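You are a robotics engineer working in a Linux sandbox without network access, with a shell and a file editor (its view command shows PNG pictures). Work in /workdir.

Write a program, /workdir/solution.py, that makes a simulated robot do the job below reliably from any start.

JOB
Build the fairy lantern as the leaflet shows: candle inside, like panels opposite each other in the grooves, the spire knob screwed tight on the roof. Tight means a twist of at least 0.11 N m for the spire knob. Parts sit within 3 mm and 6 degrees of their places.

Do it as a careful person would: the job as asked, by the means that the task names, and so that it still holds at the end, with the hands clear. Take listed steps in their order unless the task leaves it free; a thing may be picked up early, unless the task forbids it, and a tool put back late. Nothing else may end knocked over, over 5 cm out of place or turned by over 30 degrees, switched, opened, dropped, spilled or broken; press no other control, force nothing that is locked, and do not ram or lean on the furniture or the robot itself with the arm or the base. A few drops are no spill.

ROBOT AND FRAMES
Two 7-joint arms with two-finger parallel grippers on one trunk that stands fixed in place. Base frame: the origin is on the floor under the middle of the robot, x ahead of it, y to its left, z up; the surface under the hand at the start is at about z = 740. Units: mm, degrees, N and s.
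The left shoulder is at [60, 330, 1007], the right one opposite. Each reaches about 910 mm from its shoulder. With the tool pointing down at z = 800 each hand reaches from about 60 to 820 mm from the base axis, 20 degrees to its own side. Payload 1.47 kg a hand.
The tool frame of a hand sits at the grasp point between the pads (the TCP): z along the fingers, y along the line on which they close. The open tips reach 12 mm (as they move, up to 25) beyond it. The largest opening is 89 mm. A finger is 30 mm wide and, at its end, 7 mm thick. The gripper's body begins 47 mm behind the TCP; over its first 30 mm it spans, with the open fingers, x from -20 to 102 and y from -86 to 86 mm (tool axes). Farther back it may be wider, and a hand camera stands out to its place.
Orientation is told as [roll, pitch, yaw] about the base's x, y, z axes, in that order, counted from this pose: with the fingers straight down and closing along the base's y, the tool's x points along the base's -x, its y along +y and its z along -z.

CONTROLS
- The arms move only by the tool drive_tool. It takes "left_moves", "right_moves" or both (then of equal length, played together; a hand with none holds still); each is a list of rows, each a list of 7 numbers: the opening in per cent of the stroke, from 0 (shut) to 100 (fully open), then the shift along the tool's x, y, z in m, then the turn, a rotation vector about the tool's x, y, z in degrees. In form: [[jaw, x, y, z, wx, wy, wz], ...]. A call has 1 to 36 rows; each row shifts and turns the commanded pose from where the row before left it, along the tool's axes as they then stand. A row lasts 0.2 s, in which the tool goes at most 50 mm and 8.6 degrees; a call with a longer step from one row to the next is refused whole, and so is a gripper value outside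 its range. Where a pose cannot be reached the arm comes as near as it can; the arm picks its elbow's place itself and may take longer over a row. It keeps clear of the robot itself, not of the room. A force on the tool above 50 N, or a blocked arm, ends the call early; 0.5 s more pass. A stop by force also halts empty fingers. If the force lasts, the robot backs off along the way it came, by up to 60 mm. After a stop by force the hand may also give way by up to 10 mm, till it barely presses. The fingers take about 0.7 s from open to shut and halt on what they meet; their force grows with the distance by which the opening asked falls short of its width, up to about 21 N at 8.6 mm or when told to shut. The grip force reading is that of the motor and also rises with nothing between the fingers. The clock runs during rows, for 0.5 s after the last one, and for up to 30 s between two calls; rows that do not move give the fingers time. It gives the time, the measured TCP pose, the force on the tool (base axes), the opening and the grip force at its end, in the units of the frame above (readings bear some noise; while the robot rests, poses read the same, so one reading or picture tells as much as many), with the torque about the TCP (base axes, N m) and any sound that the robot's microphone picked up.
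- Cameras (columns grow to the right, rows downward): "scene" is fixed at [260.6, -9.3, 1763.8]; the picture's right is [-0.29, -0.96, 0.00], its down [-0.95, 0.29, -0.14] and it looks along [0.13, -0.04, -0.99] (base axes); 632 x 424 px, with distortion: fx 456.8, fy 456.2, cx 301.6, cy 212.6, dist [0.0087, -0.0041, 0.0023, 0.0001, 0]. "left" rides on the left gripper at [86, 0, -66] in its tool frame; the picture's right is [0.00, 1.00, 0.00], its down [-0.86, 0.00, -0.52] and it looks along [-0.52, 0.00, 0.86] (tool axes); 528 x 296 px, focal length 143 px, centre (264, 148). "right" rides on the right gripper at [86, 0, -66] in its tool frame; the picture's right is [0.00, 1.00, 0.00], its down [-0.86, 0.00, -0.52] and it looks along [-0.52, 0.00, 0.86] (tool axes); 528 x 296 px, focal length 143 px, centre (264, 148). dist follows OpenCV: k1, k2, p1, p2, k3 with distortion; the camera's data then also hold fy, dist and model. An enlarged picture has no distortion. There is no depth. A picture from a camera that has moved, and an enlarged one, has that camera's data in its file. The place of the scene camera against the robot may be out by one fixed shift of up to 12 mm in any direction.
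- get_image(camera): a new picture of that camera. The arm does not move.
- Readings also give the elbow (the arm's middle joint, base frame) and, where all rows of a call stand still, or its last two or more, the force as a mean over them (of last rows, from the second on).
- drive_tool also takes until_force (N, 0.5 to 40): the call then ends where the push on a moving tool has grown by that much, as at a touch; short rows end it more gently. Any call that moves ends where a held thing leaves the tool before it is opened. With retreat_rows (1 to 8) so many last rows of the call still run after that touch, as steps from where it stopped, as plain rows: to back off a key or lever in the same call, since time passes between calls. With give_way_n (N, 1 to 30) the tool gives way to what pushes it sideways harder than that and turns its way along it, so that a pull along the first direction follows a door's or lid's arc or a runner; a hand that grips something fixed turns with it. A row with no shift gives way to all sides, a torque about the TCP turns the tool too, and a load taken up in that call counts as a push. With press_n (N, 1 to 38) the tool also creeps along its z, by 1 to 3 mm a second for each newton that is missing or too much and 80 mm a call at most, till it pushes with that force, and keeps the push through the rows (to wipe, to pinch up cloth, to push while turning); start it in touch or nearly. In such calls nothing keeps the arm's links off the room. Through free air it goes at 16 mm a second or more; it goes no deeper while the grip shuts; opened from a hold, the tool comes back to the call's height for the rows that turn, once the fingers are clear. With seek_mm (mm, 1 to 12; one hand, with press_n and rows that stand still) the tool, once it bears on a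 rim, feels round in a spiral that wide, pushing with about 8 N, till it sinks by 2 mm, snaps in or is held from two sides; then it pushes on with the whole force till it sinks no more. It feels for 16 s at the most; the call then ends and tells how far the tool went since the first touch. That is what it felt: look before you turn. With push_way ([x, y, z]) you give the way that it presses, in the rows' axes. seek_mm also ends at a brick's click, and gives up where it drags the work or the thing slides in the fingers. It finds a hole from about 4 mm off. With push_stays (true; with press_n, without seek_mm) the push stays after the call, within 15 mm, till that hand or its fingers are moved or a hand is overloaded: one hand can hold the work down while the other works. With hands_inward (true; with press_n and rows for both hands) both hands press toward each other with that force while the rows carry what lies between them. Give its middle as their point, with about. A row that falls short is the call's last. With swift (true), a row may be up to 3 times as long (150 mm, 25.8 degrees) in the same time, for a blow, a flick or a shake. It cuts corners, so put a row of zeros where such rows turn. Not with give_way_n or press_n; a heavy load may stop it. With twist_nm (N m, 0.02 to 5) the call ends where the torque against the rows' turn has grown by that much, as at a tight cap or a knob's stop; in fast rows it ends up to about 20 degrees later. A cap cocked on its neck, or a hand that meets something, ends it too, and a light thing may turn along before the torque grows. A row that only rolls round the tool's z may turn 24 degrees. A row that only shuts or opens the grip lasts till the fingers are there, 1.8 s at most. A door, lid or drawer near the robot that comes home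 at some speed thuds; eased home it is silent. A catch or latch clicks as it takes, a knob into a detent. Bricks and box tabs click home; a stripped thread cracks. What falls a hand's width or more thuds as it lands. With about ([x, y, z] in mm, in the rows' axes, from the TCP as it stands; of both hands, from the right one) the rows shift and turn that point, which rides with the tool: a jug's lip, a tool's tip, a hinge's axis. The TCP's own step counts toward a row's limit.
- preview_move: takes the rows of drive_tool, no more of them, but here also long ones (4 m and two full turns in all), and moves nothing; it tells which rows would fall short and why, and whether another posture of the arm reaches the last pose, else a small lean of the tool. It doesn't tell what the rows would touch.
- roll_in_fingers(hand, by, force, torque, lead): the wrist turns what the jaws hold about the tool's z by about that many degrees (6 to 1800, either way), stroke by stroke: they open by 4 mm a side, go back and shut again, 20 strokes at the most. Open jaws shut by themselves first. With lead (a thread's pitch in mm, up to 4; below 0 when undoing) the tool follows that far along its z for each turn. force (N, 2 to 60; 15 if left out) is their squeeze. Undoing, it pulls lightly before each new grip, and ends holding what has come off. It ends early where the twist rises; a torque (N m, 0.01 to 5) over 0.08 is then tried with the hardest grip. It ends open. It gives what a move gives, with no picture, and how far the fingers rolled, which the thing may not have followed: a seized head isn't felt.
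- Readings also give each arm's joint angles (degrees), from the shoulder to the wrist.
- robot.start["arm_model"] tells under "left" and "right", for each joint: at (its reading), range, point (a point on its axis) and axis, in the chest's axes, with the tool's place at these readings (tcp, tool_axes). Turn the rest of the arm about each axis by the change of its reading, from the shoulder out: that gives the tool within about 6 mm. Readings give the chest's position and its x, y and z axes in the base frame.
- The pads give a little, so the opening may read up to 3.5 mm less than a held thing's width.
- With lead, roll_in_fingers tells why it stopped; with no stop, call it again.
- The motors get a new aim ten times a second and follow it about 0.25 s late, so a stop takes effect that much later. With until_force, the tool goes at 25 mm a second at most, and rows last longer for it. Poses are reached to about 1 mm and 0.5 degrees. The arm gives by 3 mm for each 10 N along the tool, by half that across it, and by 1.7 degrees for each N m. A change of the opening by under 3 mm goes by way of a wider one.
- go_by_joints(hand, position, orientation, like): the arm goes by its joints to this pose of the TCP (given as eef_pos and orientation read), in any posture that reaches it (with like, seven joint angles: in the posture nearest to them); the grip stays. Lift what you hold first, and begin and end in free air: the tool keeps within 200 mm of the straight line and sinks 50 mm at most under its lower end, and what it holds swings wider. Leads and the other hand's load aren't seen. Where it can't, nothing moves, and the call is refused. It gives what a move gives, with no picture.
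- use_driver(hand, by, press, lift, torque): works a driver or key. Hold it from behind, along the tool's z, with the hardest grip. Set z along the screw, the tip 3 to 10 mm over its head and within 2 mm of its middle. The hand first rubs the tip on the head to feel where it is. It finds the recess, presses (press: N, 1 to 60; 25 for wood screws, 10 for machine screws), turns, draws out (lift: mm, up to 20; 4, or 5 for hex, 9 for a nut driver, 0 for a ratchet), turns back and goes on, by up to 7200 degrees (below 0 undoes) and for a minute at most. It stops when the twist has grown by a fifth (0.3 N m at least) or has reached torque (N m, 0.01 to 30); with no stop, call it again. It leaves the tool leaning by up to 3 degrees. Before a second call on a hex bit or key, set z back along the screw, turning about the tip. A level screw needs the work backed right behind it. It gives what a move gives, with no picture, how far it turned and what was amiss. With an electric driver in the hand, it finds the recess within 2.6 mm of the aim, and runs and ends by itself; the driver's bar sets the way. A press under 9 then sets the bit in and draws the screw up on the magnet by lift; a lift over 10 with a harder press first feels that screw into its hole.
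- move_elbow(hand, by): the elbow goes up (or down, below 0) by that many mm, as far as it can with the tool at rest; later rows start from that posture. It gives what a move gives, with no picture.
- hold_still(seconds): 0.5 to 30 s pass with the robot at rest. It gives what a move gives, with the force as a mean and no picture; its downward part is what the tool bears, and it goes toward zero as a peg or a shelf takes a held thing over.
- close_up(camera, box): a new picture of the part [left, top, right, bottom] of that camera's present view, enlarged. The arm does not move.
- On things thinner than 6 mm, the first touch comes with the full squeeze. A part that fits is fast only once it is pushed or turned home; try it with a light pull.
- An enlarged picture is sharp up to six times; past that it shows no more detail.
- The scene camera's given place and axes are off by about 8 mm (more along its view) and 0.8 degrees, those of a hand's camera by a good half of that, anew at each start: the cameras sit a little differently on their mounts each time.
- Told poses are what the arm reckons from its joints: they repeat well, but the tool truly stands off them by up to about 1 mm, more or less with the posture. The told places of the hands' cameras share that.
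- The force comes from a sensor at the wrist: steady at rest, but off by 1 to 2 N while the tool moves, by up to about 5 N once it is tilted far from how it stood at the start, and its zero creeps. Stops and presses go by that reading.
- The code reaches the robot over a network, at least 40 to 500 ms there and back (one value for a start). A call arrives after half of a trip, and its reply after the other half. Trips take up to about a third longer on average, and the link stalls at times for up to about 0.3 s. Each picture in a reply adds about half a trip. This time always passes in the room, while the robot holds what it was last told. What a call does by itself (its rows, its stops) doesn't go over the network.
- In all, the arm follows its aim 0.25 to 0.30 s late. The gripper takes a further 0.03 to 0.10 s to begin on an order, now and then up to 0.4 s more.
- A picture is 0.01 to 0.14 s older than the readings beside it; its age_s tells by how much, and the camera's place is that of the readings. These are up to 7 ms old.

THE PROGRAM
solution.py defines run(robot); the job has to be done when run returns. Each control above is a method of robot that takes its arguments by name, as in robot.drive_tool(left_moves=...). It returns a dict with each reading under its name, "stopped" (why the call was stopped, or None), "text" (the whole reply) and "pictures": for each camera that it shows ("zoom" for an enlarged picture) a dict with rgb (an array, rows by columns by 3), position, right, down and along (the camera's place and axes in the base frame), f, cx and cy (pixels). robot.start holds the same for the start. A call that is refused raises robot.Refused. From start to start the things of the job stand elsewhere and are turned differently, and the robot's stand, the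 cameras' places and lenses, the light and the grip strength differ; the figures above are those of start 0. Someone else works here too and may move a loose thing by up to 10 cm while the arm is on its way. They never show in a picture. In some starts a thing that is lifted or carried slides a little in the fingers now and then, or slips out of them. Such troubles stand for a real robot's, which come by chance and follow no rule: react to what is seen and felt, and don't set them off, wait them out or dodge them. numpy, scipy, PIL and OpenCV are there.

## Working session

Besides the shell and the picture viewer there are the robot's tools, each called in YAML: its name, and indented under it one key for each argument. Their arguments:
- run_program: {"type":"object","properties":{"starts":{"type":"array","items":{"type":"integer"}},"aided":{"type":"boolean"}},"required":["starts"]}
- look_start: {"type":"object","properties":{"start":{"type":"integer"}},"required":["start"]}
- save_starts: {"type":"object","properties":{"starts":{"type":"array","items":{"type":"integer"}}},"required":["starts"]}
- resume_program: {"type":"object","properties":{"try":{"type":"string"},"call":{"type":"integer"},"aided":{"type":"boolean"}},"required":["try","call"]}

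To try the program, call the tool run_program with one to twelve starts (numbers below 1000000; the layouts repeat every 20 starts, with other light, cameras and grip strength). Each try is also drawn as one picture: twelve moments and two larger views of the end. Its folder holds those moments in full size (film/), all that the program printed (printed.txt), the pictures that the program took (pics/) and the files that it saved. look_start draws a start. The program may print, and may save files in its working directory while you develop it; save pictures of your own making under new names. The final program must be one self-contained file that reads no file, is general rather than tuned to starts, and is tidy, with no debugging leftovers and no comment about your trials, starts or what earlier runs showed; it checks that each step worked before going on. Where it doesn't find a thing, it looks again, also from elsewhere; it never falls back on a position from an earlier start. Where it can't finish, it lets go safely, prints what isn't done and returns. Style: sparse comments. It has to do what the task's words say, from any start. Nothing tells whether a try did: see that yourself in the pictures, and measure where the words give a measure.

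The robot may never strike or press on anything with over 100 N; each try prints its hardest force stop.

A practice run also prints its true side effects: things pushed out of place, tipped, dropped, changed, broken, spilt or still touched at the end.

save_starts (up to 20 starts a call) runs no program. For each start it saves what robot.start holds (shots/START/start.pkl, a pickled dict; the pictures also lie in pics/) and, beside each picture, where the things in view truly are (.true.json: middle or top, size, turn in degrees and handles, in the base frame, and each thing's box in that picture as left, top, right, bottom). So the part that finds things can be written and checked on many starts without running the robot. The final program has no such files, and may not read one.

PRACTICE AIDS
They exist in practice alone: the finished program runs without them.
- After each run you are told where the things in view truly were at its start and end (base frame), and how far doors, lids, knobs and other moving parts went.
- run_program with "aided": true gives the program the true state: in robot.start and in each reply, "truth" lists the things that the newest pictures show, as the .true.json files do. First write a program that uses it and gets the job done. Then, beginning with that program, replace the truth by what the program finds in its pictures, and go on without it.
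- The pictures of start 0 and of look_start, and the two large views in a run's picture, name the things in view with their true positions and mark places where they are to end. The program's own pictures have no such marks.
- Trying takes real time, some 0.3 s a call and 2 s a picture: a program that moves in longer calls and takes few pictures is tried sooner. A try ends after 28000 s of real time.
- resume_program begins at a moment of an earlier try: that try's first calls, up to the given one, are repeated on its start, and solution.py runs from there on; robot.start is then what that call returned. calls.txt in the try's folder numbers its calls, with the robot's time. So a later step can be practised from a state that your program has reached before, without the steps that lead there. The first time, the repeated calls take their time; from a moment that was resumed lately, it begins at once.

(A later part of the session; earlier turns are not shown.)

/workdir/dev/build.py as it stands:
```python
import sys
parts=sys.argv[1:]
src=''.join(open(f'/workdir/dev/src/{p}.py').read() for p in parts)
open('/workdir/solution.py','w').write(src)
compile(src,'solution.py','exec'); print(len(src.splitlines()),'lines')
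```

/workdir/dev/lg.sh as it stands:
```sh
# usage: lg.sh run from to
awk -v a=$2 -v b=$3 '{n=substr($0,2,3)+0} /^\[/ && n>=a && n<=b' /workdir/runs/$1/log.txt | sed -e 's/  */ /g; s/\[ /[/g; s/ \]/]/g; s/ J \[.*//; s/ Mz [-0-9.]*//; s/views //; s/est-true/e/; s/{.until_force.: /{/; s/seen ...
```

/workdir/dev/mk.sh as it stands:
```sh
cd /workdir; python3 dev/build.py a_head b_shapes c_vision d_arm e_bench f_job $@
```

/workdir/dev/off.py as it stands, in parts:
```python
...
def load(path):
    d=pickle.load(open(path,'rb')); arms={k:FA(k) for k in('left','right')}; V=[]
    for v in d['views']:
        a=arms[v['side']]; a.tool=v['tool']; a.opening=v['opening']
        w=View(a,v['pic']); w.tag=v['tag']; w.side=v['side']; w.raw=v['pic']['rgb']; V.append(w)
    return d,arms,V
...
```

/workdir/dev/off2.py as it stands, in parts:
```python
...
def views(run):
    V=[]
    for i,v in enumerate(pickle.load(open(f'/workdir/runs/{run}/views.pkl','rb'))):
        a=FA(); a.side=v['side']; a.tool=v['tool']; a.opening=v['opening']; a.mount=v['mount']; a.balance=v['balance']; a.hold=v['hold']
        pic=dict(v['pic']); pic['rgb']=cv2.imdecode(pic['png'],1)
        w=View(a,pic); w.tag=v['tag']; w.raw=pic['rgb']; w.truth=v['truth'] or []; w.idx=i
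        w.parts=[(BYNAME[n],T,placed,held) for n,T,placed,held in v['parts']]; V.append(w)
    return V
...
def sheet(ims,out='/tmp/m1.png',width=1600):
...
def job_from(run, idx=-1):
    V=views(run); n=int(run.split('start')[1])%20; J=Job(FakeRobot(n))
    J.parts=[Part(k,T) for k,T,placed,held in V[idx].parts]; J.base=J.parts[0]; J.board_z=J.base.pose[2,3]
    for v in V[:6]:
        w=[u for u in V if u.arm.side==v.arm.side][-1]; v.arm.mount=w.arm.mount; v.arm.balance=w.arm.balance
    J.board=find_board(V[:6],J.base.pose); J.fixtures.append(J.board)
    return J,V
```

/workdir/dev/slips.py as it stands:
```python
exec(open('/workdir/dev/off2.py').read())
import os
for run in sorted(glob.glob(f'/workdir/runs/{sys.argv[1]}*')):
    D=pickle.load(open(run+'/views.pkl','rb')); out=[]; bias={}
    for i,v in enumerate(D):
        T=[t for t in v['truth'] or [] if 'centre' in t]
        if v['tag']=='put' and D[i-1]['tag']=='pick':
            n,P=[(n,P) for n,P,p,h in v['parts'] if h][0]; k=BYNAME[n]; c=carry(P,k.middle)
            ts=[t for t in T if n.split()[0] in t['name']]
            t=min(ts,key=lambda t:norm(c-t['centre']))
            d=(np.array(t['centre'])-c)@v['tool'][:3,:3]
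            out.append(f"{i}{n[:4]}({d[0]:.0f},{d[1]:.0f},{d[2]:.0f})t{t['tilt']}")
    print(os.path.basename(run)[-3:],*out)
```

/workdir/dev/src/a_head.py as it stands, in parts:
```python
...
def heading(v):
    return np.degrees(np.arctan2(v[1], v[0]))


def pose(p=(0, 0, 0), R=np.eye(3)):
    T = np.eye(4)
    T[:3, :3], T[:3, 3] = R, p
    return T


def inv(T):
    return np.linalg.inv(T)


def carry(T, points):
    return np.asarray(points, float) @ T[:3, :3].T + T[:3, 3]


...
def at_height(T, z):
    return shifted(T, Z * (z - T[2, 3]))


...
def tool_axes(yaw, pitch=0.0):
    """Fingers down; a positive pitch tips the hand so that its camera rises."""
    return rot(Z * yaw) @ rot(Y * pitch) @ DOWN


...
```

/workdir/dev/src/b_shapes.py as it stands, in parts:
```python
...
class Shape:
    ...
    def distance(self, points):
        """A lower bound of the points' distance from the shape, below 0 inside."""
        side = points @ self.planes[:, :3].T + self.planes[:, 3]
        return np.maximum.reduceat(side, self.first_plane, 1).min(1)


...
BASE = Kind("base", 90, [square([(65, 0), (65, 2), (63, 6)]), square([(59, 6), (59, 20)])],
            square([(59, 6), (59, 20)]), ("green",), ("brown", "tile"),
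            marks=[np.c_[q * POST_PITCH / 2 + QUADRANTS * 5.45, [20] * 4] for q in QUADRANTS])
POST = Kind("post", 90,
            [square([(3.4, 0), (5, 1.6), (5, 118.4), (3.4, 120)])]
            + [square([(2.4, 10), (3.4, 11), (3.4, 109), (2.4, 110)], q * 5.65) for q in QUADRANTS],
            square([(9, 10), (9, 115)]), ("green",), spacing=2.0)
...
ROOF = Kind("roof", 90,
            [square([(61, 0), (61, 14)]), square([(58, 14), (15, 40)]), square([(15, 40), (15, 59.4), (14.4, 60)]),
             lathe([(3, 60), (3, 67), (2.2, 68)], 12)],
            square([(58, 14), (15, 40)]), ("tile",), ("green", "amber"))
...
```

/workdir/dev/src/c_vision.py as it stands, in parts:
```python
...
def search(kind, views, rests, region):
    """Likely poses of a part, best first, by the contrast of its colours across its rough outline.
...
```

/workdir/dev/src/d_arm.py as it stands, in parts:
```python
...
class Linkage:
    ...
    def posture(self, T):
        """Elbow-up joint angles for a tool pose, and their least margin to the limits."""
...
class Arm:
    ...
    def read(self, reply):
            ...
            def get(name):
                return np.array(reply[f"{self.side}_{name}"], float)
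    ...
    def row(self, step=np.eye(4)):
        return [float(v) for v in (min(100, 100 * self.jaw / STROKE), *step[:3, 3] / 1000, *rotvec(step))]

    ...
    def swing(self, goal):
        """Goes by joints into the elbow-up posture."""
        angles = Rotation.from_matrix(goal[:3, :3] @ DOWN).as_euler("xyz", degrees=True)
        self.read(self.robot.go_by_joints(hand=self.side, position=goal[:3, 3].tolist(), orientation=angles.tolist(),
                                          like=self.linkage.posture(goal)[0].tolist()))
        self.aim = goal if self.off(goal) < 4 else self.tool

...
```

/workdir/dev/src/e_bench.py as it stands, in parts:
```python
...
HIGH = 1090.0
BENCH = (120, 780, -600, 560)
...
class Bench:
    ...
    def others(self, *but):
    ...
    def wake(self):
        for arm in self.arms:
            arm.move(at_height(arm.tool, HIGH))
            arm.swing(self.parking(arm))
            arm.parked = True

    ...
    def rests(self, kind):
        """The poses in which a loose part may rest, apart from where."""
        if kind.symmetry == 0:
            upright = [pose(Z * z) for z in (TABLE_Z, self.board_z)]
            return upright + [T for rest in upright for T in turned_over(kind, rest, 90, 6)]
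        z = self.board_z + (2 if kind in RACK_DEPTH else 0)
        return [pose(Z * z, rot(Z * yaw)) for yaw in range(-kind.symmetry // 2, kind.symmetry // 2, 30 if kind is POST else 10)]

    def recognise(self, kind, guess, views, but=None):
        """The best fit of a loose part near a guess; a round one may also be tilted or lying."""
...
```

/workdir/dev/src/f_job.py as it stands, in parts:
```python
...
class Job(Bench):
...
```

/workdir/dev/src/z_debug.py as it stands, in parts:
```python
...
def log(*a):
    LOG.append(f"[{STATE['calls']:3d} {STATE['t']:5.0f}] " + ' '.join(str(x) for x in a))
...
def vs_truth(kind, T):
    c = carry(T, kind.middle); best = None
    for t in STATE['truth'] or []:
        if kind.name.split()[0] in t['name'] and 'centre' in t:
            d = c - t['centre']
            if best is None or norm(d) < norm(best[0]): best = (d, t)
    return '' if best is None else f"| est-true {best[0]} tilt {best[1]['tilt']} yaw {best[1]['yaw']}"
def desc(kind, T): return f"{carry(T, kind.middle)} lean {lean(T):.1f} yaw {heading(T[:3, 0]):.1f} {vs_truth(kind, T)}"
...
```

```bash
cd /workdir; for r in 202 203 204 213 217; do echo == $r; grep -B6 -A4 -E "put dz [3-7]\.[0-9] left.* w 3\.[0-9]" runs/014_start$r/log.txt | grep -E "fit (moon|star)|put dz" | sed -e 's/  */ /g; s/ J \[.*//; s/views //; s/est-true/e/; s/seen [0-9]* //; s/ panel//; s/moved \[[^]]*\]//' | cut -c1-150; done
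```

```text
== 202
[208 425] fit moon [61] sc 0.75 [81]  [403.3 -66.3 943.8] lean 0.2 yaw -0.0 | e [ 0.3 -0.3 -0.2] tilt 0 yaw -90.0
[208 425] fit moon [61] sc 0.73 [79]  [403.3 -66.3 940.8] lean 0.2 yaw -0.0 | e [ 0.3 -0.3 -3.2] tilt 0 yaw -90.0
[208 425] fit moon [61] sc 0.71 [76]  [403.3 -66.3 937.8] lean 0.2 yaw -0.0 | e [ 0.3 -0.3 -6.2] tilt 0 yaw -90.0
[208 425] fit moon [61] sc 0.69 [75]  [403.3 -66.3 934.8] lean 0.2 yaw -0.0 | e [ 0.3 -0.3 -9.2] tilt 0 yaw -90.0
[210 433] put dz 5.5 left tcp [403.4 -66.7 869.5] yaw 90 tip [-0.2 0. ] w 3.2 F [-0.5 0.3 1. ] Mz 0.01
[217 445] fit moon [62, 63] sc 0.77 [77 83]  [403.2 -66.3 819.6] lean 0.0 yaw -0.0 | e [ 0.2 -0.3 -0.4] tilt 0 yaw -90.0
[217 445] fit moon [62, 63] sc 0.81 [86 84]  [403. -65.8 818.5] lean 0.3 yaw -0.1 | e [-0. 0.2 -1.5] tilt 0 yaw -90.0
== 203
[220 458] fit moon [67] sc 0.78 [85]  [487.6 -65.8 944.8] lean 0.2 yaw -0.1 | e [ 0.6 -0.8 3.8] tilt 0 yaw -90.0
[220 458] fit moon [67] sc 0.81 [88]  [487.6 -65.8 941.7] lean 0.2 yaw -0.1 | e [ 0.6 -0.8 0.7] tilt 0 yaw -90.0
[220 458] fit moon [67] sc 0.80 [86]  [487.6 -65.8 938.8] lean 0.2 yaw -0.1 | e [ 0.6 -0.8 -2.2] tilt 0 yaw -90.0
[220 458] fit moon [67] sc 0.77 [83]  [487.6 -65.8 935.8] lean 0.2 yaw -0.1 | e [ 0.6 -0.8 -5.2] tilt 0 yaw -90.0
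[222 465] put dz 3.8 left tcp [487.5 -66.2 868.8] yaw 90 tip [-0.3 -0.1] w 3.1 F [0.2 0. 0.6] Mz -0.01
[228 474] fit moon [68, 69] sc 0.82 [82 88]  [488. -66. 820.8] lean 0.2 yaw -0.2 | e [0. 0. 0.8] tilt 0 yaw -90.0
[228 474] fit moon [68, 69] sc 0.82 [82 88]  [488. -66.3 821. ] lean 0.4 yaw -0.3 | e [ 0. -0.3 1. ] tilt 0 yaw -90.0
== 204
[201 486] fit moon [60] sc 0.79 [84]  [402.3 37. 945.5] lean 0.1 yaw 179.1 | e [-0.7 0. 4.5] tilt 0 yaw 89.0
[201 486] fit moon [60] sc 0.82 [87]  [402.3 37. 942.5] lean 0.1 yaw 179.1 | e [-0.7 0. 1.5] tilt 0 yaw 89.0
[201 486] fit moon [60] sc 0.81 [86]  [402.3 37. 939.5] lean 0.1 yaw 179.1 | e [-0.7 0. -1.5] tilt 0 yaw 89.0
[201 486] fit moon [60] sc 0.79 [84]  [402.3 37. 936.6] lean 0.1 yaw 179.2 | e [-0.7 0. -4.4] tilt 0 yaw 89.0
[203 494] put dz 4.5 left tcp [401.9 37. 870.6] yaw -90 tip [0.3 0.1] w 3.2 F [-0.2 0.1 1. ] Mz 0.01
[210 508] fit moon [61, 62] sc 0.79 [81 82]  [401.3 36.8 820.5] lean 0.1 yaw -0.5 | e [-0.7 -0.2 0.5] tilt 0 yaw 90.0
[210 508] fit moon [61, 62] sc 0.79 [81 82]  [401.2 36.7 820.7] lean 0.4 yaw -0.4 | e [-0.8 -0.3 0.7] tilt 0 yaw 90.0
[274 659] fit star [78] sc 0.71 [76]  [444.8 78.4 945. ] lean 0.3 yaw 89.1 | e [-0.2 -0.6 15. ] tilt 0 yaw -1.0
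[274 659] fit star [78] sc 0.73 [77]  [444.8 78.4 942. ] lean 0.3 yaw 89.1 | e [-0.2 -0.6 12. ] tilt 0 yaw -1.0
[274 659] fit star [78] sc 0.75 [80]  [444.8 78.3 939. ] lean 0.3 yaw 89.1 | e [-0.2 -0.7 9. ] tilt 0 yaw -1.0
[274 659] fit star [78] sc 0.78 [83]  [444.8 78.3 936. ] lean 0.3 yaw 89.1 | e [-0.2 -0.7 6. ] tilt 0 yaw -1.0
[276 667] put dz 5.9 left tcp [445.1 78.7 880.3] yaw 180 tip [-0.2 0.2] w 3.2 F [ 0.4 -0.2 0.4] Mz 0.01
[282 678] fit star [79, 80] sc 0.80 [82 85]  [445. 78.5 820.8] lean 0.1 yaw 89.6 | e [-0. -0.5 0.8] tilt 0 yaw 0.0
[282 678] fit star [79, 80] sc 0.81 [82 85]  [444.4 78.5 821.1] lean 0.4 yaw 89.5 | e [-0.6 -0.5 1.1] tilt 0 yaw 0.0
== 213
[225 500] fit star [67] sc 0.78 [85]  [492.9 77.9 943.9] lean 0.2 yaw 90.1 | e [-0.1 -0.1 -0.1] tilt 0 yaw 0.0
[225 500] fit star [67] sc 0.75 [82]  [492.9 77.9 941. ] lean 0.2 yaw 90.1 | e [-0.1 -0.1 -3. ] tilt 0 yaw 0.0
[225 500] fit star [67] sc 0.71 [77]  [492.9 77.9 937.9] lean 0.2 yaw 90.1 | e [-0.1 -0.1 -6.1] tilt 0 yaw 0.0
[225 500] fit star [67] sc 0.67 [73]  [492.9 77.9 934.9] lean 0.2 yaw 90.1 | e [-0.1 -0.1 -9.1] tilt 0 yaw 0.0
[227 508] put dz 3.5 left tcp [493.4 78.3 867.5] yaw -179 tip [-0.1 -0. ] w 3.3 F [0.3 0.1 0.6] Mz 0.0
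[233 518] fit star [68, 69] sc 0.80 [80 85]  [492.9 78.1 820. ] lean 0.2 yaw 90.5 | e [-0.1 0.1 0. ] tilt 0 yaw 1.0
[233 518] fit star [68, 69] sc 0.80 [81 85]  [492.9 78.2 820. ] lean 0.2 yaw 90.6 | e [-0.1 0.2 0. ] tilt 0 yaw 1.0
== 217
[259 586] fit star [73] sc 0.79 [86]  [443.8 77.4 944.3] lean 0.2 yaw 90.1 | e [-0.2 0.4 0.3] tilt 0 yaw 0.0
[259 586] fit star [73] sc 0.77 [85]  [443.8 77.4 941.3] lean 0.2 yaw 90.1 | e [-0.2 0.4 -2.7] tilt 0 yaw 0.0
[259 586] fit star [73] sc 0.74 [81]  [443.8 77.4 938.3] lean 0.2 yaw 90.1 | e [-0.2 0.4 -5.7] tilt 0 yaw 0.0
[259 586] fit star [73] sc 0.70 [77]  [443.8 77.4 935.3] lean 0.2 yaw 90.1 | e [-0.2 0.4 -8.7] tilt 0 yaw 0.0
[261 594] put dz 3.9 left tcp [444. 77.4 868.5] yaw -180 tip [-0.2 -0. ] w 3.2 F [-0.7 0. 1.8] Mz 0.02
[268 607] fit star [74, 75] sc 0.77 [80 80]  [444.1 77.3 820.5] lean 0.1 yaw 90.2 | e [-0.9 0.3 0.5] tilt 0 yaw 0.0
[268 607] fit star [74, 75] sc 0.78 [82 82]  [443.8 77.3 821.6] lean 0.4 yaw 90.2 | e [-1.2 0.3 1.6] tilt 0 yaw 0.0
```

```bash
cd /workdir; sh dev/lg.sh 014_start203 325 334 200; sed -n 329,334p runs/014_start203/calls.txt; sh dev/lg.sh 014_start204 92 112 200; sed -n 93,98p runs/014_start204/calls.txt; python3 dev/slips.py 014
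```

```text
[328 683] fit spire knob [94, 95, 96] sc 0.81 [82 81 83] moved [-0.1 -0.2 -0.2 0.1 -0.1 -0] [258.1 -158.1 759.5] lean 0.1 yaw -0.0 | e [0.1 -0.1 0.5] tilt 0 yaw 14.0
[332 690] pick left tcp [257.7 -157.9 797.2] yaw 0 tip [0.2 0] w 25.9 F [0 -0.3 -0.5]
[333 692] STOP drive_tool stopped in row 8 (left hand): the held thing left the tool; the commanded pose is now the measured one
[333 692] SOUND ['heard: thud']
[333 692] TROUBLE in cross : a spire knob slipped out of the fingers
329 684.0 s drive_tool
330 687.3 s drive_tool
331 688.8 s drive_tool
332 690.2 s drive_tool
333 692.4 s drive_tool
334 693.7 s drive_tool
[92 218] fit post [28, 29, 30] sc 0.86 [87 86 87] moved [-0 0 0.1 -0.1 -0 0] [539.1 194.9 812.7] lean 0.2 yaw -0.3 | e [-0.9 -0.1 -0.3] tilt 0 yaw -90.0
[96 227] pick left tcp [537.8 195.5 880.7] yaw 90 tip [0 0.2] w 18.1 F [-0.4 -0.2 -0.3]
[97 230] STOP drive_tool stopped in row 11 (left hand): the held thing left the tool; the commanded pose is now the measured one
[97 230] SOUND ['heard: thud']
[97 230] TROUBLE in cross : a post slipped out of the fingers
[101 237] fit post [31, 32] sc 0.65 [69 63] moved [1.5 -2 3 -0 0.4 -9.6] [532 188.3 815.7] lean 0.4 yaw -54.6 | e [-1 -1.7 -7.3] tilt 0 yaw -86.0
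[101 237] fit post [31, 32] sc 0.46 [27 56] moved [2 6.8 0.8 0.1 0.4 -6.8] [336.7 177.5 813.6] lean 0.4 yaw 8.2 | e [6.7 -17.5 0.6] tilt 0 yaw -90.0
[101 237] fit post [31, 32] sc 0.49 [3 77] moved [-0.7 2.8 -0.3 -0.2 0 -5.7] [392.1 233.7 812.4] lean 0.2 yaw -50.7 | e [-7.9 38.7 -0.6] tilt 0 yaw -90.0
[101 237] find_again [532 188.3 815.7] lean 0.4 yaw 35.4 | e [-1 -1.7 -7.3] tilt 0 yaw -86.0 
[101 237] plan post cost 2.9 left at [399.9 193.9 814.5] pitch 0 -> [-42.5 -42.5 10] 
[105 247] fit post [33, 34] sc 0.85 [86 88] moved [-1.2 0.7 -1 0.2 0.3 0.9] [398.8 194.6 813.5] lean 0.2 yaw -0.3 | e [-1.2 -0.4 0.5] tilt 0 yaw -90.0
[105 247] plan post cost 3.1 left at [398.8 194.6 813.5] pitch 0 -> [-42.5 -42.5 10] 
[107 251] fit post [33, 34, 35] sc 0.86 [86 88 88] moved [0 0 -0 -0 0 0.2] [398.8 194.6 813.5] lean 0.2 yaw -0.1 | e [-1.2 -0.4 0.5] tilt 0 yaw -90.0
[111 260] pick left tcp [400.1 196.2 880.8] yaw 90 tip [0.1 0.4] w 18.4 F [-0.5 -0.2 -0.1]
93 219.7 s drive_tool
94 223.3 s drive_tool
95 225.1 s drive_tool
96 226.9 s drive_tool
97 229.9 s drive_tool
98 232.8 s drive_tool
202 25cand(-1,1,-1)t0 31post(0,0,-1)t0 37post(-1,1,-0)t0 43post(-1,-1,-1)t0 49post(-2,0,-1)t0 55moon(-1,0,-0)t0 61moon(-0,0,-0)t0 67star(-1,-1,-1)t0 73star(-0,-1,-1)t0 79roof(0,-0,2)t0 85roof(-0,-1,5)t0 91roof(-1,0,-1)t0 97spir(0,0,-0)t0
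203 25cand(-0,-0,8)t0 31post(0,-0,-0)t0 37post(0,0,0)t0 43post(-1,0,-0)t0 61post(1,-0,1)t0 67moon(-1,0,4)t0 73moon(1,0,-1)t0 79star(0,-0,5)t0 85star(-0,0,6)t0 91roof(1,-0,0)t0
204 25cand(1,-1,-1)t0 36post(-0,0,0)t0 42post(1,0,3)t1 48post(1,-1,-0)t0 54post(-1,1,0)t0 60moon(-0,1,5)t0 66moon(0,0,-0)t0 72star(0,0,7)t0 78star(0,-1,15)t0 84roof(0,-1,-1)t0 90spir(-0,0,0)t0
206
207 25cand(-1,-0,-1)t0 31post(1,0,-1)t0 37post(-0,-1,-1)t0 43post(0,0,0)t0 67post(-0,0,-1)t0 73moon(0,0,-1)t0 79moon(1,-1,-1)t0 85star(-0,-1,-1)t0 91star(-0,0,-1)t0 97roof(0,0,-0)t0 103spir(1,-1,-1)t0
209 25cand(-1,-0,-1)t0 31post(0,1,-1)t0 37post(0,0,0)t0 43post(-1,-0,-0)t0 55post(1,-1,-0)t0 61moon(-1,-1,-0)t0 67moon(1,0,-0)t0 73star(1,-0,-1)t0 79star(1,-1,1)t0 85roof(0,0,-1)t0 91spir(-0,0,0)t0
210 30cand(-0,0,-1)t0 36post(-0,-0,0)t0 42post(0,1,-1)t0 48post(1,-1,-3)t0 54post(-0,-1,-2)t0 60moon(0,0,-0)t0 72moon(-0,-0,-1)t0 78star(-0,1,-0)t0 84star(-1,-0,-1)t0 90roof(-1,-1,-2)t0 96spir(-1,0,0)t0
212
213 25cand(-0,-1,-1)t0 31post(0,-1,-1)t0 37post(0,1,1)t0 43post(0,0,1)t0 49post(0,0,1)t0 55moon(-1,-0,-0)t0 61moon(0,1,6)t0 67star(0,0,-0)t0 73star(0,0,-0)t0 84roof(-0,-0,-0)t0 90spir(0,0,0)t0
214 25cand(0,-0,-1)t0 31post(-0,-0,-1)t0 37post(-0,-0,-0)t0 43post(0,0,-1)t0 49post(1,-0,-0)t0 55moon(-1,-0,1)t0 61moon(-0,0,1)t0 67star(0,0,-0)t0 73star(-0,0,0)t0 79roof(-0,1,0)t0 91spir(-0,0,0)t0
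216
217 25cand(-0,-1,-1)t0 31post(-0,0,-0)t0 37post(-1,-0,0)t0 43post(0,-0,1)t0 49post(0,-0,2)t0 55moon(-0,1,0)t0 61moon(-0,-0,7)t0 67star(-0,-0,1)t0 73star(0,0,0)t0 79roof(0,-0,-0)t0 85spir(-0,0,-0)t0
```

```bash
cd /workdir; grep -E "fit roof|put dz.* w (29|30)|seek" runs/014_start202/log.txt | sed -e 's/  */ /g; s/ J \[.*//; s/views //; s/est-true/e/; s/seen [0-9]* //; s/ panel//' | awk '{n=substr($0,2,3)+0} n>=274' | cut -c1-170 | awk 'NR<=22'; for r in 203 207 209; do grep -A14 "take_stock" runs/014_start$r/log.txt | grep -E "take_stock|^ +post" | tr -s ' ' | tr '\n' ' '; echo; done; sh dev/lg.sh 014_start217 160 172 | grep -E "drive|put"
```

```text
[276 574] fit roof [79] sc 0.85 [87] moved [-0.1 -0.3 0. 0.1 -0. 0. ] [445.4 -66.2 927.7] lean 0.1 yaw -89.7 | e [-0.6 -0.2 1.7] tilt 0 yaw -90.0
[276 574] fit roof [79] sc 0.84 [87] moved [ 0.1 -0.2 -2. 0.1 0.1 0. ] [445. -66.2 926.8] lean 0.3 yaw -89.7 | e [-1. -0.2 0.8] tilt 0 yaw -90.0
[276 574] fit roof [79] sc 0.67 [69] moved [ 0. 0.3 -2. -0.2 0.1 0. ] [445. -66.8 923.7] lean 0.4 yaw -89.7 | e [-1. -0.8 -2.3] tilt 0 yaw -90.0
[276 574] fit roof [79] sc 0.56 [57] moved [-0. 0.1 -0.4 -0. -0.1 0. ] [445.2 -66.6 919.1] lean 0.2 yaw -89.7 | e [-0.8 -0.6 -6.9] tilt 0 yaw -90.0
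[278 579] put dz 3.3 right tcp [439. -66.3 938.5] yaw -180 tip [ -0.1 -15.3] w 30.1 F [ 0.2 0.6 -1.6] Mz -0.04
[284 588] fit roof [80, 81] sc 0.71 [69 74] moved [-0.3 -0.3 0.8 -0.5 0.6 0.2] [442.5 -66.9 904.7] lean 0.8 yaw 0.2 | e [-1.5 -0.9 -0.3] tilt 0 yaw -90.0
[284 588] fit roof [80, 81] sc 0.79 [81 79] moved [ 0.1 0.4 3.3 -0.1 0.1 0.4] [442.8 -66.3 907.2] lean 0.2 yaw 0.4 | e [-1.2 -0.3 2.2] tilt 0 yaw -90.0
[288 597] fit roof [82, 83] sc 0.79 [82 77] moved [ 0.2 -0.1 -0.5 0.1 -0. -0. ] [443. -66.4 906.7] lean 0.1 yaw 0.4 | e [-1. -0.4 1.7] tilt 0 yaw -90.0
[291 605] fit roof [82, 83, 84] sc 0.80 [81 77 83] moved [ 0.2 0.2 0.4 0.1 -0. 0. ] [443.3 -66.2 907.1] lean 0.0 yaw 0.5 | e [-0.7 -0.2 2.1] tilt 0 yaw -90.0
[297 615] fit roof [85] sc 0.46 [48] moved [ 0.3 0.3 0.3 -0.1 0.3 0. ] [441.8 -66.9 928.2] lean 0.3 yaw -0.1 | e [-1.2 -0.9 5.2] tilt 0 yaw -90.0
[297 615] fit roof [85] sc 0.81 [84] moved [ 0.1 -0.2 0.8 0.1 0.1 -0. ] [442.3 -66.6 924.7] lean 0.1 yaw -0.1 | e [-0.7 -0.6 1.7] tilt 0 yaw -90.0
[297 615] fit roof [85] sc 0.81 [84] moved [-0. -0.2 -1.6 0.1 0. -0. ] [442.3 -66.5 924.1] lean 0.1 yaw -0.1 | e [-0.7 -0.5 1.1] tilt 0 yaw -90.0
[297 615] fit roof [85] sc 0.79 [82] moved [-0.1 -0.1 -3.8 0.1 -0. -0. ] [442.3 -66.4 923.3] lean 0.1 yaw -0.1 | e [-0.7 -0.4 0.3] tilt 0 yaw -90.0
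[299 619] put dz 3.5 right tcp [443. -64.6 943.4] yaw 90 tip [-0. -0.1] w 30.1 F [0.7 0.5 0. ] Mz 0.0
[305 628] fit roof [86, 87] sc 0.68 [69 69] moved [-0.2 0.6 0.7 0.5 -0.2 -0.2] [442.1 -64.1 904.6] lean 0.5 yaw -0.1 | e [-1.9 -0.1 -0.4] tilt 0 yaw -90.0
[305 628] fit roof [86, 87] sc 0.78 [77 80] moved [ 0.7 0.2 3.5 -0.2 0.2 0. ] [442.9 -64.5 907.4] lean 0.3 yaw 0.1 | e [-1.1 -0.5 2.4] tilt 0 yaw -90.0
[311 642] fit roof [88, 89] sc 0.80 [82 81] moved [ 1.7 -0.7 -3.1 0.1 -0.5 -0.1] [444.6 -65.3 904.2] lean 0.3 yaw -0.0 | e [ 0.6 -1.3 -0.8] tilt 0 yaw -90.0
[314 650] fit roof [88, 89, 90] sc 0.81 [82 80 83] moved [ 0.2 0. 0.2 -0. -0.1 0. ] [444.8 -65.2 904.4] lean 0.4 yaw 0.0 | e [ 0.8 -1.2 -0.6] tilt 0 yaw -90.0
[320 660] fit roof [91] sc 0.82 [85] moved [-0.2 -0.1 0.1 0. -0.1 0. ] [442.4 -64.4 928. ] lean 0.3 yaw -0.0 | e [ 0.4 -0.4 -1. ] tilt 0 yaw -90.0
[320 660] fit roof [91] sc 0.82 [85] moved [-0.2 -0.1 -2.4 0. -0.1 0. ] [442.4 -64.3 927.4] lean 0.3 yaw -0.0 | e [ 0.4 -0.3 -1.6] tilt 0 yaw -90.0
[320 660] fit roof [91] sc 0.78 [80] moved [-0.3 -0.1 -4.3 0. -0.2 0. ] [442.3 -64.2 926.3] lean 0.3 yaw -0.0 | e [ 0.3 -0.2 -2.7] tilt 0 yaw -90.0
[320 660] fit roof [91] sc 0.20 [20] moved [-0. 0. -0.2 0. -0. 0. ] [442.3 -64.6 919.2] lean 0.3 yaw -0.0 | e [ 0.3 -0.6 -9.8] tilt 0 yaw -90.0
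[ 64 106] take_stock   post [330.1 95. 812.8] lean 0  post [540.3 95.1 812.4] lean 0  post [470. 95.3 813. ] lean 0 [166 343] take_stock   post [ 487.8 -107.7 820.9] lean 0  post [ 402.8 -107.5 821. ] lean 0  post [488. -22.7 820.9] lean 0 [183 374] take_stock   post [ 487.8 -107.7 820.9] lean 0  post [ 402.8 -107.5 821. ] lean 0  post [488. -22.7 820.9] lean 0  post [402. 97.3 813.3] lean 0  [373 771] take_stock   post [ 487.5 -107.2 820.8] lean 0  post [ 402.5 -107.3 820.8] lean 0  post [487.3 -22.2 820.8] lean 0  post [402.3 -22.3 820.8] lean 0 cpu 6.3 [390 808] take_stock   post [ 487.5 -107.2 820.8] lean 0  post [ 402.5 -107.3 820.8] lean 0  post [487.3 -22.2 820.8] lean 0  post [402.3 -22.3 820.8] lean 0 cpu 3.6 [407 841] take_stock   post [ 487.5 -107.2 820.8] lean 0  post [ 402.5 -107.3 820.8] lean 0  post [487.3 -22.2 820.8] lean 0  post [402.3 -22.3 820.8] lean 0 cpu 5.0 [424 876] take_stock   post [ 487.5 -107.2 820.8] lean 0  post [ 402.5 -107.3 820.8] lean 0  post [487.3 -22.2 820.8] lean 0  post [402.3 -22.3 820.8] lean 0 cpu 5.2 [441 911] take_stock   post [ 487.5 -107.2 820.8] lean 0  post [ 402.5 -107.3 820.8] lean 0  post [487.3 -22.2 820.8] lean 0  post [402.3 -22.3 820.8] lean 0  
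[ 64 106] take_stock   post [330. 94.9 812.6] lean 0  post [470. 94.9 812.7] lean 0  post [542.4 92.8 811.1] lean 1 [168 332] take_stock   post [ 487.5 -107.5 820.1] lean 0  post [487.5 -22.5 820.1] lean 0  post [ 402.5 -107.5 820.2] lean 0 [185 363] take_stock   post [ 487.5 -107.5 820.1] lean 0  post [487.5 -22.5 820.1] lean 0  post [ 402.5 -107.5 820.2] lean 0 [202 394] take_stock   post [ 487.5 -107.5 820.1] lean 0  post [487.5 -22.5 820.1] lean 0  post [ 402.5 -107.5 820.2] lean 0  post [401.7 97.5 813.1] lean 0  
[ 64 118] take_stock   post [540.1 143.7 813.4] lean 0  post [470.1 143.9 813. ] lean 0  post [330. 144.8 813.4] lean 0 [172 389] take_stock   post [487. 26.6 820.9] lean 0  post [401.1 -57.5 820.9] lean 0  post [486.1 -58.3 820.9] lean 0  post [400.1 144.7 813.5] lean 0  
[169 365] drive 5 {6.0} STOPPED left tcp [401.9 78.3 869.4] yaw 180 tip [0 0.2] w 17.9 F [0.1 -0.1 -0.1]
[170 383] drive 2 {'press_n': 6, 'seek_mm': 3, 'push_way': [-9.115696819034202e-05, 0.00024858920213393813, 0.9999999649469072]} left tcp [402.4 79.6 859.4] yaw 179 tip [
[170 383] put dz -5.0 left tcp [402.4 79.6 859.4] yaw 179 tip [-0.8 0.2] w 18.4 F [-2.5 -3.3 7.3]
```

```bash
cd /workdir; cat > dev/bias.py <<'EOF'
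import sys,re,glob,pickle,numpy as np
np.set_printoptions(precision=1,suppress=True,linewidth=200)
for run in sorted(glob.glob(f'/workdir/runs/{sys.argv[1]}*')):
    D=pickle.load(open(run+'/views.pkl','rb')); L=open(run+'/log.txt').read().split('\n'); E={}
    cal={l.split()[-1] and re.search(r'calibrate (\w+)',l)[1]:re.search(r'calibrate \w+ (\[.*\] \[.*\]) bal',l)[1] for l in L if re.search(r'\] calibrate',l)}
    for l in L:
        m=re.search(r'fit (\w+).* views \[([\d, ]+)\] sc (\S+).*est-true \[([^\]]*)\]',l)
        if m and float(m[3])>.6:
            idx=[int(i) for i in m[2].split(',')]; v=D[idx[-1]]; e=np.array(m[4].split(),float)
            if np.abs(e).max()<6 and (v['tag']=='pick' or (m[1]=='base' and v['tag'] in('put','inspect'))): E.setdefault((v['side'],v['tag']),[]).append(e)
    for s in ('left','right'):
        print(run[-3:],s[0],re.sub(r' +',' ',cal.get(s,'')).ljust(36),*[f"{t} {np.mean(E[s,t],0)}±{np.std(E[s,t],0)[:2].max():.1f}" for t in ('pick','put','inspect') if (s,t) in E])
EOF
python3 dev/bias.py 014 | tr -s ' '; grep -E "calibrate|fit base views \[[0-9]+, [0-9]+, [0-9]+, [0-9]+," runs/014_start202/log.txt | tr -s ' ' | cut -c1-230
```

```text
202 l [-0.5 1.7 0.9] [ 0. -0.1 -0.3] pick [ 1.1 -1. -0.5]±0.3 put [ 0.8 -1.3 -1. ]±0.3 inspect [ 0.7 -1.4 -1. ]±0.2
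202 r [ 1.1 -0.1 -10.3] [ 0.1 -0.4 0.1] pick [-0.9 -0.1 2.2]±0.2 put [-1.9 -0.8 -1.2]±0.9 inspect [-2.5 -0.8 -1.1]±0.9
203 l [-3. 1.5 -4.2] [ 0.3 0.5 -0.2] pick [0.2 0.1 0.3]±0.2 put [ 0.3 -0.2 -0.1]±0.3 inspect [ 0.4 -0.3 -0. ]±0.3
203 r [-1.2 0.9 -1.8] [ 0.1 -0.7 -0. ] pick [ 0.2 0.3 -0.2]±0.2 put [ 0. -0.2 -0.1]±0.1 inspect [ 0.1 0.2 -0.2]±0.2
204 l [ 2.1 2.8 -5.7] [-0.2 0.2 -0.3] pick [-1. -0.3 0.1]±0.4 put [-1.1 0.3 -0. ]±0.3 inspect [-1.5 0.2 0. ]±0.2
204 r [-3.6 0.1 -5.5] [-0.4 0.2 -0.2] pick [ 0.4 -0.1 -0.2]±0.2 put [ 0.4 0.6 -0.2]±0.1 inspect [ 0.6 0.2 -0.3]±0.4
206 l [-0.6 1.2 -1.6] [-0.2 -0.2 -0.4] 
206 r [ 4.1 -0.8 0.4] [-0.1 0.3 0.4] 
207 l [-1.1 -3.3 5.4] [ 0.1 0.1 -0.1] pick [ 0. 0.2 -0.6]±0.2 put [ 0.1 -0.2 -0.7]±0.3 inspect [ 0. -0.2 -0.9]±0.3
207 r [-2.6 -1.3 5.1] [-0.2 0.2 0. ] pick [-0.2 0.1 -0.4]±0.1 put [ 0.2 0.1 -0.9]±0.1 inspect [-0.2 0.3 -0.8]±0.1
209 l [1.5 3.7 0.2] [-0.1 0.3 -0.1] pick [-0.3 -0.5 0. ]±0.3 put [-0.8 -0.2 -0.4]±0.3 inspect [-1. -0.2 -0.2]±0.3
209 r [ 2. -0.3 -0.2] [-0.2 0.1 0.3] pick [-0.2 0.1 -0.3]±0.2 put [-0.1 0.6 -0.5]±0.1 inspect [-0. 0.2 -0.5]±0.3
210 l [1.6 5.1 2.3] [0.2 0.1 0.5] pick [ 0. 0.5 -0.4]±0.2 put [-0. 0.2 -0.4]±0.6 inspect [-0.2 0.1 -0.4]±0.4
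210 r [ 0.9 -0.2 -2.7] [ 0.4 -0.3 -0.3] pick [ 1. -0.2 -1.5]±0.3 put [ 0.9 -0.9 -0.6]±0.2 inspect [ 0.8 -0.8 -0.8]±0.3
212 l 
212 r [ 4.3 -4.8 2.7] [-0.1 0.8 0.2] 
213 l [-0.4 -8.1 11.6] [-0.1 -0.2 0.2] pick [-0.3 -0.2 -0.3]±0.2 put [-0.5 -0.4 -0.8]±0.4 inspect [-0.4 -0.4 -0.7]±0.3
213 r [ 1.3 -2.5 -3.3] [-0.2 0.2 -0.1] pick [ 0.2 0.2 -0.3]±0.0 put [-0.8 -0.1 -0.8]±0.0 inspect [-0.5 0. -0.7]±0.0
214 l [-1. -1. -7.6] [-0.1 -0.1 -0.2] pick [-0. 0.1 0.3]±0.2 put [-0.1 -0.1 -0.2]±0.3 inspect [-0.3 -0.1 -0.1]±0.1
214 r [-1.6 -0. -0.8] [-0.1 0.1 0.3] pick [-0.5 -0.5 0.3]±0.3 put [ 0.2 -1.2 -0.2]±0.4 inspect [ 0.1 -0.9 -0.2]±0.6
216 l 
216 r [-0.4 0. 10.5] [-0.1 -0.3 -0.1] 
217 l [ 1.5 2.8 -2.9] [-0.2 0.3 -0.1] pick [-0.5 0.2 0.2]±0.2 put [-0.3 0. -0.3]±0.3 inspect [-0.6 -0.1 -0.1]±0.4
217 r [ 1.3 -2.2 -3.8] [ 0.2 -0. 0.1] pick [-0.1 -0.1 0.3]±0.1 put [-0.4 -0.1 -0.2]±0.5 inspect [-0.4 -0.8 0. ]±0.3
[ 40 75] fit base views [6, 7, 8, 9, 10, 11, 12, 13] sc 0.86 [85 89 88 89 84 85 84 85] seen 5379 moved [ 2.8 -1.3 10. -0. -0. 0.2] [443.8 -65.3 763.1] lean 0.0 yaw 0.1 | est-true [-1.2 -0.3 2.1] tilt 0 yaw -90.0
[ 40 75] calibrate right [ 1.1 -0.1 -10.3] [ 0.1 -0.4 0.1] bal [1.0099999904632568, 1.0, 0.9900000095367432] 
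[ 64 116] fit base views [14, 15, 16, 17, 18, 19, 20, 21] sc 0.86 [86 88 88 87 83 84 87 87] seen 5443 moved [ 2. -0.9 -3.3 -0. 0. -0. ] [445.8 -66.1 759.8] lean 0.0 yaw 0.1 | est-true [ 0.8 -1.1 -1.2] tilt 0 yaw -90.0
[ 64 116] calibrate left [-0.5 1.7 0.9] [ 0. -0.1 -0.3] bal [1.0399999618530273, 1.0, 0.9700000286102295] 
```

```bash
cd /workdir; cat > /tmp/t3.py <<'EOF'
exec(open('/workdir/dev/off2.py').read())
for run in ('014_start203','014_start207','014_start209'):
    J,V=job_from(run,22)
    J.parts=[p for p in J.parts if p.kind in (BASE,ROOF)]
    S=V[:6]
    c=search(POST,S,J.rests(POST),BENCH)
    known=J.others()
    for sc,T in c[:10]:
        free=all(shape.distance(carry(inv(Sx) @ T, [POST.rough.middle]))[0] > 6 for shape, Sx in known)
        f=J.recognise(POST,T,S) if free else None
        print(run[-3:],round(sc,2),T[:3,3],round(heading(T[:3,0])),*([round(f.score,2),np.round(f.scores*100),f.pose[:3,3],round(heading(f.pose[:3,0]))] if f else []))
    if run.endswith('203'): sheet([cv2.resize(v.raw,None,fx=1,fy=1) for v in S],width=1600)
EOF
python3 /tmp/t3.py
```

```text
203 0.77 [329.3  95.5 752.8] -15 0.84 [86. 85.] [330.   95.  752.8] -2
203 0.74 [471.1  95.5 752.8] 15 0.8 [85. 78.] [470.   95.2 753. ] 1
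203 0.73 [538.7  95.5 752.8] -45 0.81 [84. 83.] [540.3  95.1 752.4] -88
203 0.72 [396.9  95.5 752.8] -45 0.48 [60. 38.] [401.5  98.2 753.6] -56
203 0.52 [ 457.6 -336.6  752.8] 15
203 0.33 [ 640.  -492.   752.8] -45 0.34 [36.] [ 637.3 -490.2  752. ] -43
203 0.3 [ 660.2 -505.5  752.8] 15 0.22 [23.] [ 667.3 -507.4  753.7] 11
203 0.26 [ 525.2 -505.5  752.8] -15 0.3 [32.] [ 525.7 -505.7  752.5] -12
203 0.26 [ 491.4 -113.8  752.8] -15 0.36 [49. 53. 11.] [ 493.8 -111.5  752.7] -3
203 0.25 [ 754.7 -248.9  752.8] -15 0.07 [ 5. 10.  4.] [ 756.3 -252.4  753.4] -12
207 0.75 [329.3  95.5 752.1] -15 0.81 [83. 82.] [329.8  95.1 752.6] -1
207 0.74 [471.1  95.5 752.1] 15 0.79 [84. 76.] [470.   94.7 752.7] 1
207 0.71 [396.9  95.5 752.1] -45 0.44 [51. 39.] [399.9  97.1 752.6] -42
207 0.7 [538.7  95.5 752.1] -45 0.56 [66. 43.] [542.8  92.2 751.1] -63
207 0.48 [ 396.9 -363.7  752.1] 15
207 0.31 [ 653.5 -505.5  752.1] -15 0.19 [20.] [ 654.4 -500.5  752. ] -15
207 0.29 [ 633.2 -492.   752.1] -15 0.29 [30.] [ 633.8 -490.7  752.2] -9
207 0.28 [ 525.2 -505.5  752.1] -15 0.27 [29.] [ 525.6 -506.   751.9] -13
207 0.26 [ 687.2 -107.1  752.1] -15 0.39 [51. 36.] [ 688.7 -116.9  751. ] -13
207 0.26 [ 390.1 -107.1  752.1] -45 0.18 [20. 10. 33.] [ 395.5 -112.2  752.1] -45
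209 0.74 [471.1 142.8 752.5] 15 0.75 [80. 74.] [470.3 143.7 753. ] 1
209 0.73 [538.7 142.8 752.5] -15 0.78 [83. 77.] [540.5 143.6 753.4] -2
209 0.69 [396.9 142.8 752.5] -45 0.47 [49. 48.] [402.9 146.3 751.6] -60
209 0.63 [329.3 142.8 752.5] 15 0.74 [77. 76.] [329.7 145.  753.4] -1
209 0.36 [ 531.9 -228.6  752.5] -45
209 0.34 [ 531.9 -519.   752.5] 15 0.4 [43.] [ 536.1 -520.1  752.8] 19
209 0.32 [ 653.5 -458.2  752.5] -15 0.25 [26.] [ 653.4 -454.9  752.3] -14
209 0.29 [390.1 -66.5 752.5] -45 0.18 [ 7. 25. 30.] [396.7 -67.9 752.5] -46
209 0.27 [ 525.2 -458.2  752.5] -15 0.29 [32.] [ 525.1 -458.5  752.2] -12
209 0.25 [491.4  34.7 752.5] 15 0.3 [43. 11.] [493.6  32.4 752.6] 2
```

View /tmp/m1.png

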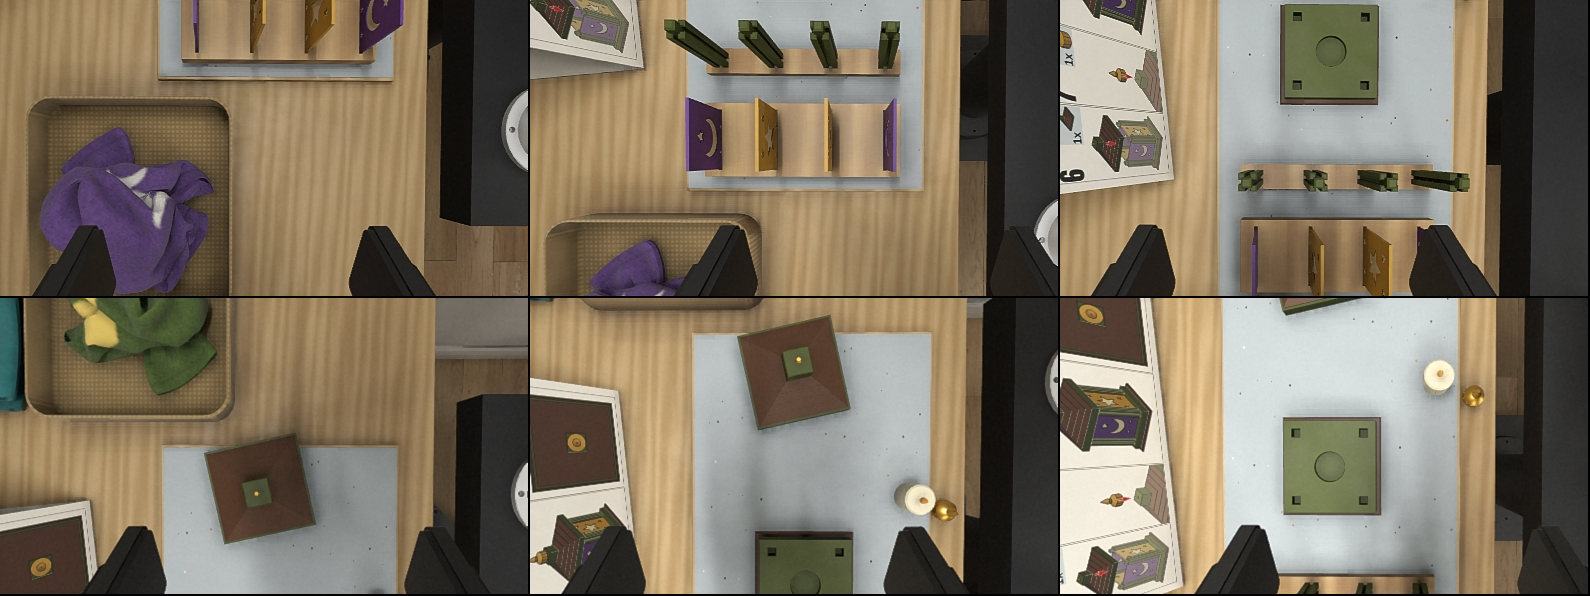

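```bash
cd /workdir; cat > dev/src/z_exp.py <<'EOF'


def run(robot):
    np.set_printoptions(precision=0, suppress=True, linewidth=200)
    J = Job(robot); J.wake(); L, R = J.arms
    print('axis', L.linkage.points[:3].round())
    c = np.array([172, 216, 758.5])
    def preview(arm, goal):
        path = [arm.aim, at_height(goal, 1000), goal]
        rows = [arm.row(inv(a) @ b) for a, b in zip(path, path[1:])]
        try: t = robot.preview_move(**{arm.side + '_moves': rows})['text']
        except robot.Refused as e: t = 'REF ' + str(e)
        return t.replace('\n', ' ')[:330]
    def tools():
        for sgn in (0, 180):
            for pitch in (0, 20, -20, 35, -35):
                Rm = tool_axes(173 + sgn, pitch)
                yield (173 + sgn, pitch), pose(c - 14 * Rm[:, 2], Rm)
    L.jaw = R.jaw = 57
    L.swing(pose((330, 200, 1000), tool_axes(90)))
    for k, T in tools(): print('L', k, L.linkage.posture(T)[0], preview(L, T))
    for p in ((430, 620), (60, 750), (-250, 600)):
        try: L.swing(pose((*p, HIGH), tool_axes(heading(np.array(p) - (60, 330)) + 140)))
        except robot.Refused as e: print('no park', p); continue
        R.swing(pose((330, 100, 1000), tool_axes(-120)))
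        for k, T in tools():
            if k[0] == 173 and k[1] in (0, 20, -20): print('R', p, k, R.linkage.posture(T)[0], preview(R, T))
EOF
sh dev/mk.sh z_exp
```

```text
1319 lines
```

run_program:
  starts: [6]
  aided: true

```text
start 6: the program ran to its end; ended at 24 s after 30 calls; force stops 0; side effects: none; picture: runs/015_start6/film.png
truly, at the start (base frame, mm): electric candle middle [172.0, 216.0, 758.0], turned 83.0 degrees; grooved post middle [280.0, 245.0, 813.0], turned -90.0 degrees; grooved post middle [350.0, 245.0, 813.0], turned -90.0 degrees; grooved post middle [420.0, 245.0, 813.0], turned -90.0 degrees; grooved post middle [490.0, 245.0, 813.0], turned -90.0 degrees; moon panel middle [277.0, 347.0, 803.0], turned -90.0 degrees; star panel middle [347.0, 347.0, 803.0], turned -90.0 degrees; moon panel middle [487.0, 347.0, 803.0], turned -90.0 degrees; star panel middle [417.0, 347.0, 803.0], turned -90.0 degrees; lantern roof middle [471.0, -150.0, 785.0], turned 126.0 degrees; spire knob middle [206.0, 141.0, 762.0], turned -121.0 degrees; green t-shirt middle [565.0, -424.0, 775.0], its own corners (two of the hem, then the upper outer ends) [[522.0, -424.0, 745.0], [565.0, -440.0, 745.0], [614.0, -504.0, 745.0], [554.0, -318.0, 747.0]], the middle of its top edge [615.0, -399.0, 745.0], 20% lying open; shirt basket middle [570.0, -420.0, 765.0], turned -90.0 degrees; purple t-shirt middle [575.0, 594.0, 775.0], its own corners (two of the hem, then the upper outer ends) [[618.0, 594.0, 745.0], [575.0, 610.0, 745.0], [526.0, 674.0, 745.0], [586.0, 488.0, 747.0]], the middle of its top edge [525.0, 569.0, 745.0], 20% lying open; shirt basket middle [570.0, 590.0, 765.0], turned -90.0 degrees; folded teal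 t-shirt middle [830.0, -380.0, 771.0], turned -89.0 degrees
truly, at the end (base frame, mm): electric candle middle [172.0, 216.0, 758.0], turned 83.0 degrees; grooved post middle [280.0, 245.0, 813.0], turned -90.0 degrees; grooved post middle [350.0, 245.0, 813.0], turned -90.0 degrees; grooved post middle [420.0, 245.0, 813.0], turned -90.0 degrees; grooved post middle [490.0, 245.0, 813.0], turned -90.0 degrees; moon panel middle [277.0, 347.0, 803.0], turned -90.0 degrees; star panel middle [347.0, 347.0, 803.0], turned -90.0 degrees; moon panel middle [487.0, 347.0, 803.0], turned -90.0 degrees; star panel middle [417.0, 347.0, 803.0], turned -90.0 degrees; lantern roof middle [471.0, -150.0, 785.0], turned 126.0 degrees; spire knob middle [206.0, 141.0, 762.0], turned -121.0 degrees; lantern base middle [395.0, 85.0, 761.0], turned -90.0 degrees; lantern project board middle [385.0, 85.0, 754.0], turned -90.0 degrees; lantern leaflet middle [700.0, 10.0, 873.0], turned -82.0 degrees
, -20) [  69.  -87.   -5.  203.  -27.   59. -105.] left hand would fall short: row 2 (row 2: joint 2, 4 at its end (1 is at the shoulder); short by 114.0 mm and 0.0 degrees; no clear posture reaches the last pose from here; it does with the tool turned by [2.0, 15.0, 0.0] degrees about the base axes)
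L (353, 35) [  30.   -5.   -1.  162.   15.   56. -170.] every row is in reach
L (353, -35) [ 97. -71.  -7. 202. -51.  61. -62.] left hand would fall short: row 2 (row 2: the arm would meet the robot's body; short by 207.0 mm and 0.0 degrees; no clear posture reaches the last pose from here; it does with the tool turned by [10.0, 9.0, 6.0] degrees about the base axes)
R (430, 620) (173, 0) [ 78.  32.  -0. 107.  -0.  41.  85.] right hand would fall short: row 1, 2 (row 1: the arm would meet the other arm; short by 24.0 mm and 8.0 degrees; no clear posture reaches the last pose from here; it does with the tool turned by [15.0, -2.0, 0.0] degrees about the base axes)
R (430, 620) (173, 20) [ 86.  33.  -1. 106. -28.  45. 113.] right hand would fall short: row 1, 2 (row 1: the arm would meet the other arm; short by 46.0 mm and 16.0 degrees; no clear posture reaches the last pose from here; it does with the tool turned by [9.0, -12.0, 4.0] degrees about the base axes)
R (430, 620) (173, -20) [ 71.  35.   1. 103.  25.  49.  61.] right hand would fall short: row 2 (row 2: the arm would meet the other arm; short by 214.0 mm and 0.0 degrees; another posture of the arm reaches the last pose)
R (60, 750) (173, 0) [ 78.  32.  -0. 107.  -0.  41.  85.] right hand would fall short: row 1, 2 (row 1: the arm would meet the other arm; short by 36.0 mm and 12.0 degrees; another posture of the arm reaches the last pose)
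R (60, 750) (173, 20) [ 86.  33.  -1. 106. -28.  45. 113.] right hand would fall short: row 1, 2 (row 1: the arm would meet the other arm; short by 53.0 mm and 18.0 degrees; another posture of the arm reaches the last pose)
R (60, 750) (173, -20) [ 71.  35.   1. 103.  25.  49.  61.] every row is in reach
R (-250, 600) (173, 0) [ 78.  32.  -0. 107.  -0.  41.  85.] every row is in reach
R (-250, 600) (173, 20) [ 86.  33.  -1. 106. -28.  45. 113.] right hand would fall short: row 1, 2 (row 1: the arm would meet the other arm; short by 19.0 mm and 7.0 degrees; no clear posture reaches the last pose from here; it does with the tool turned by [9.0, -12.0, 4.0] degrees about the base axes)
R (-250, 600) (173, -20) [ 71.  35.   1. 103.  25.  49.  61.] every row is in reach
```

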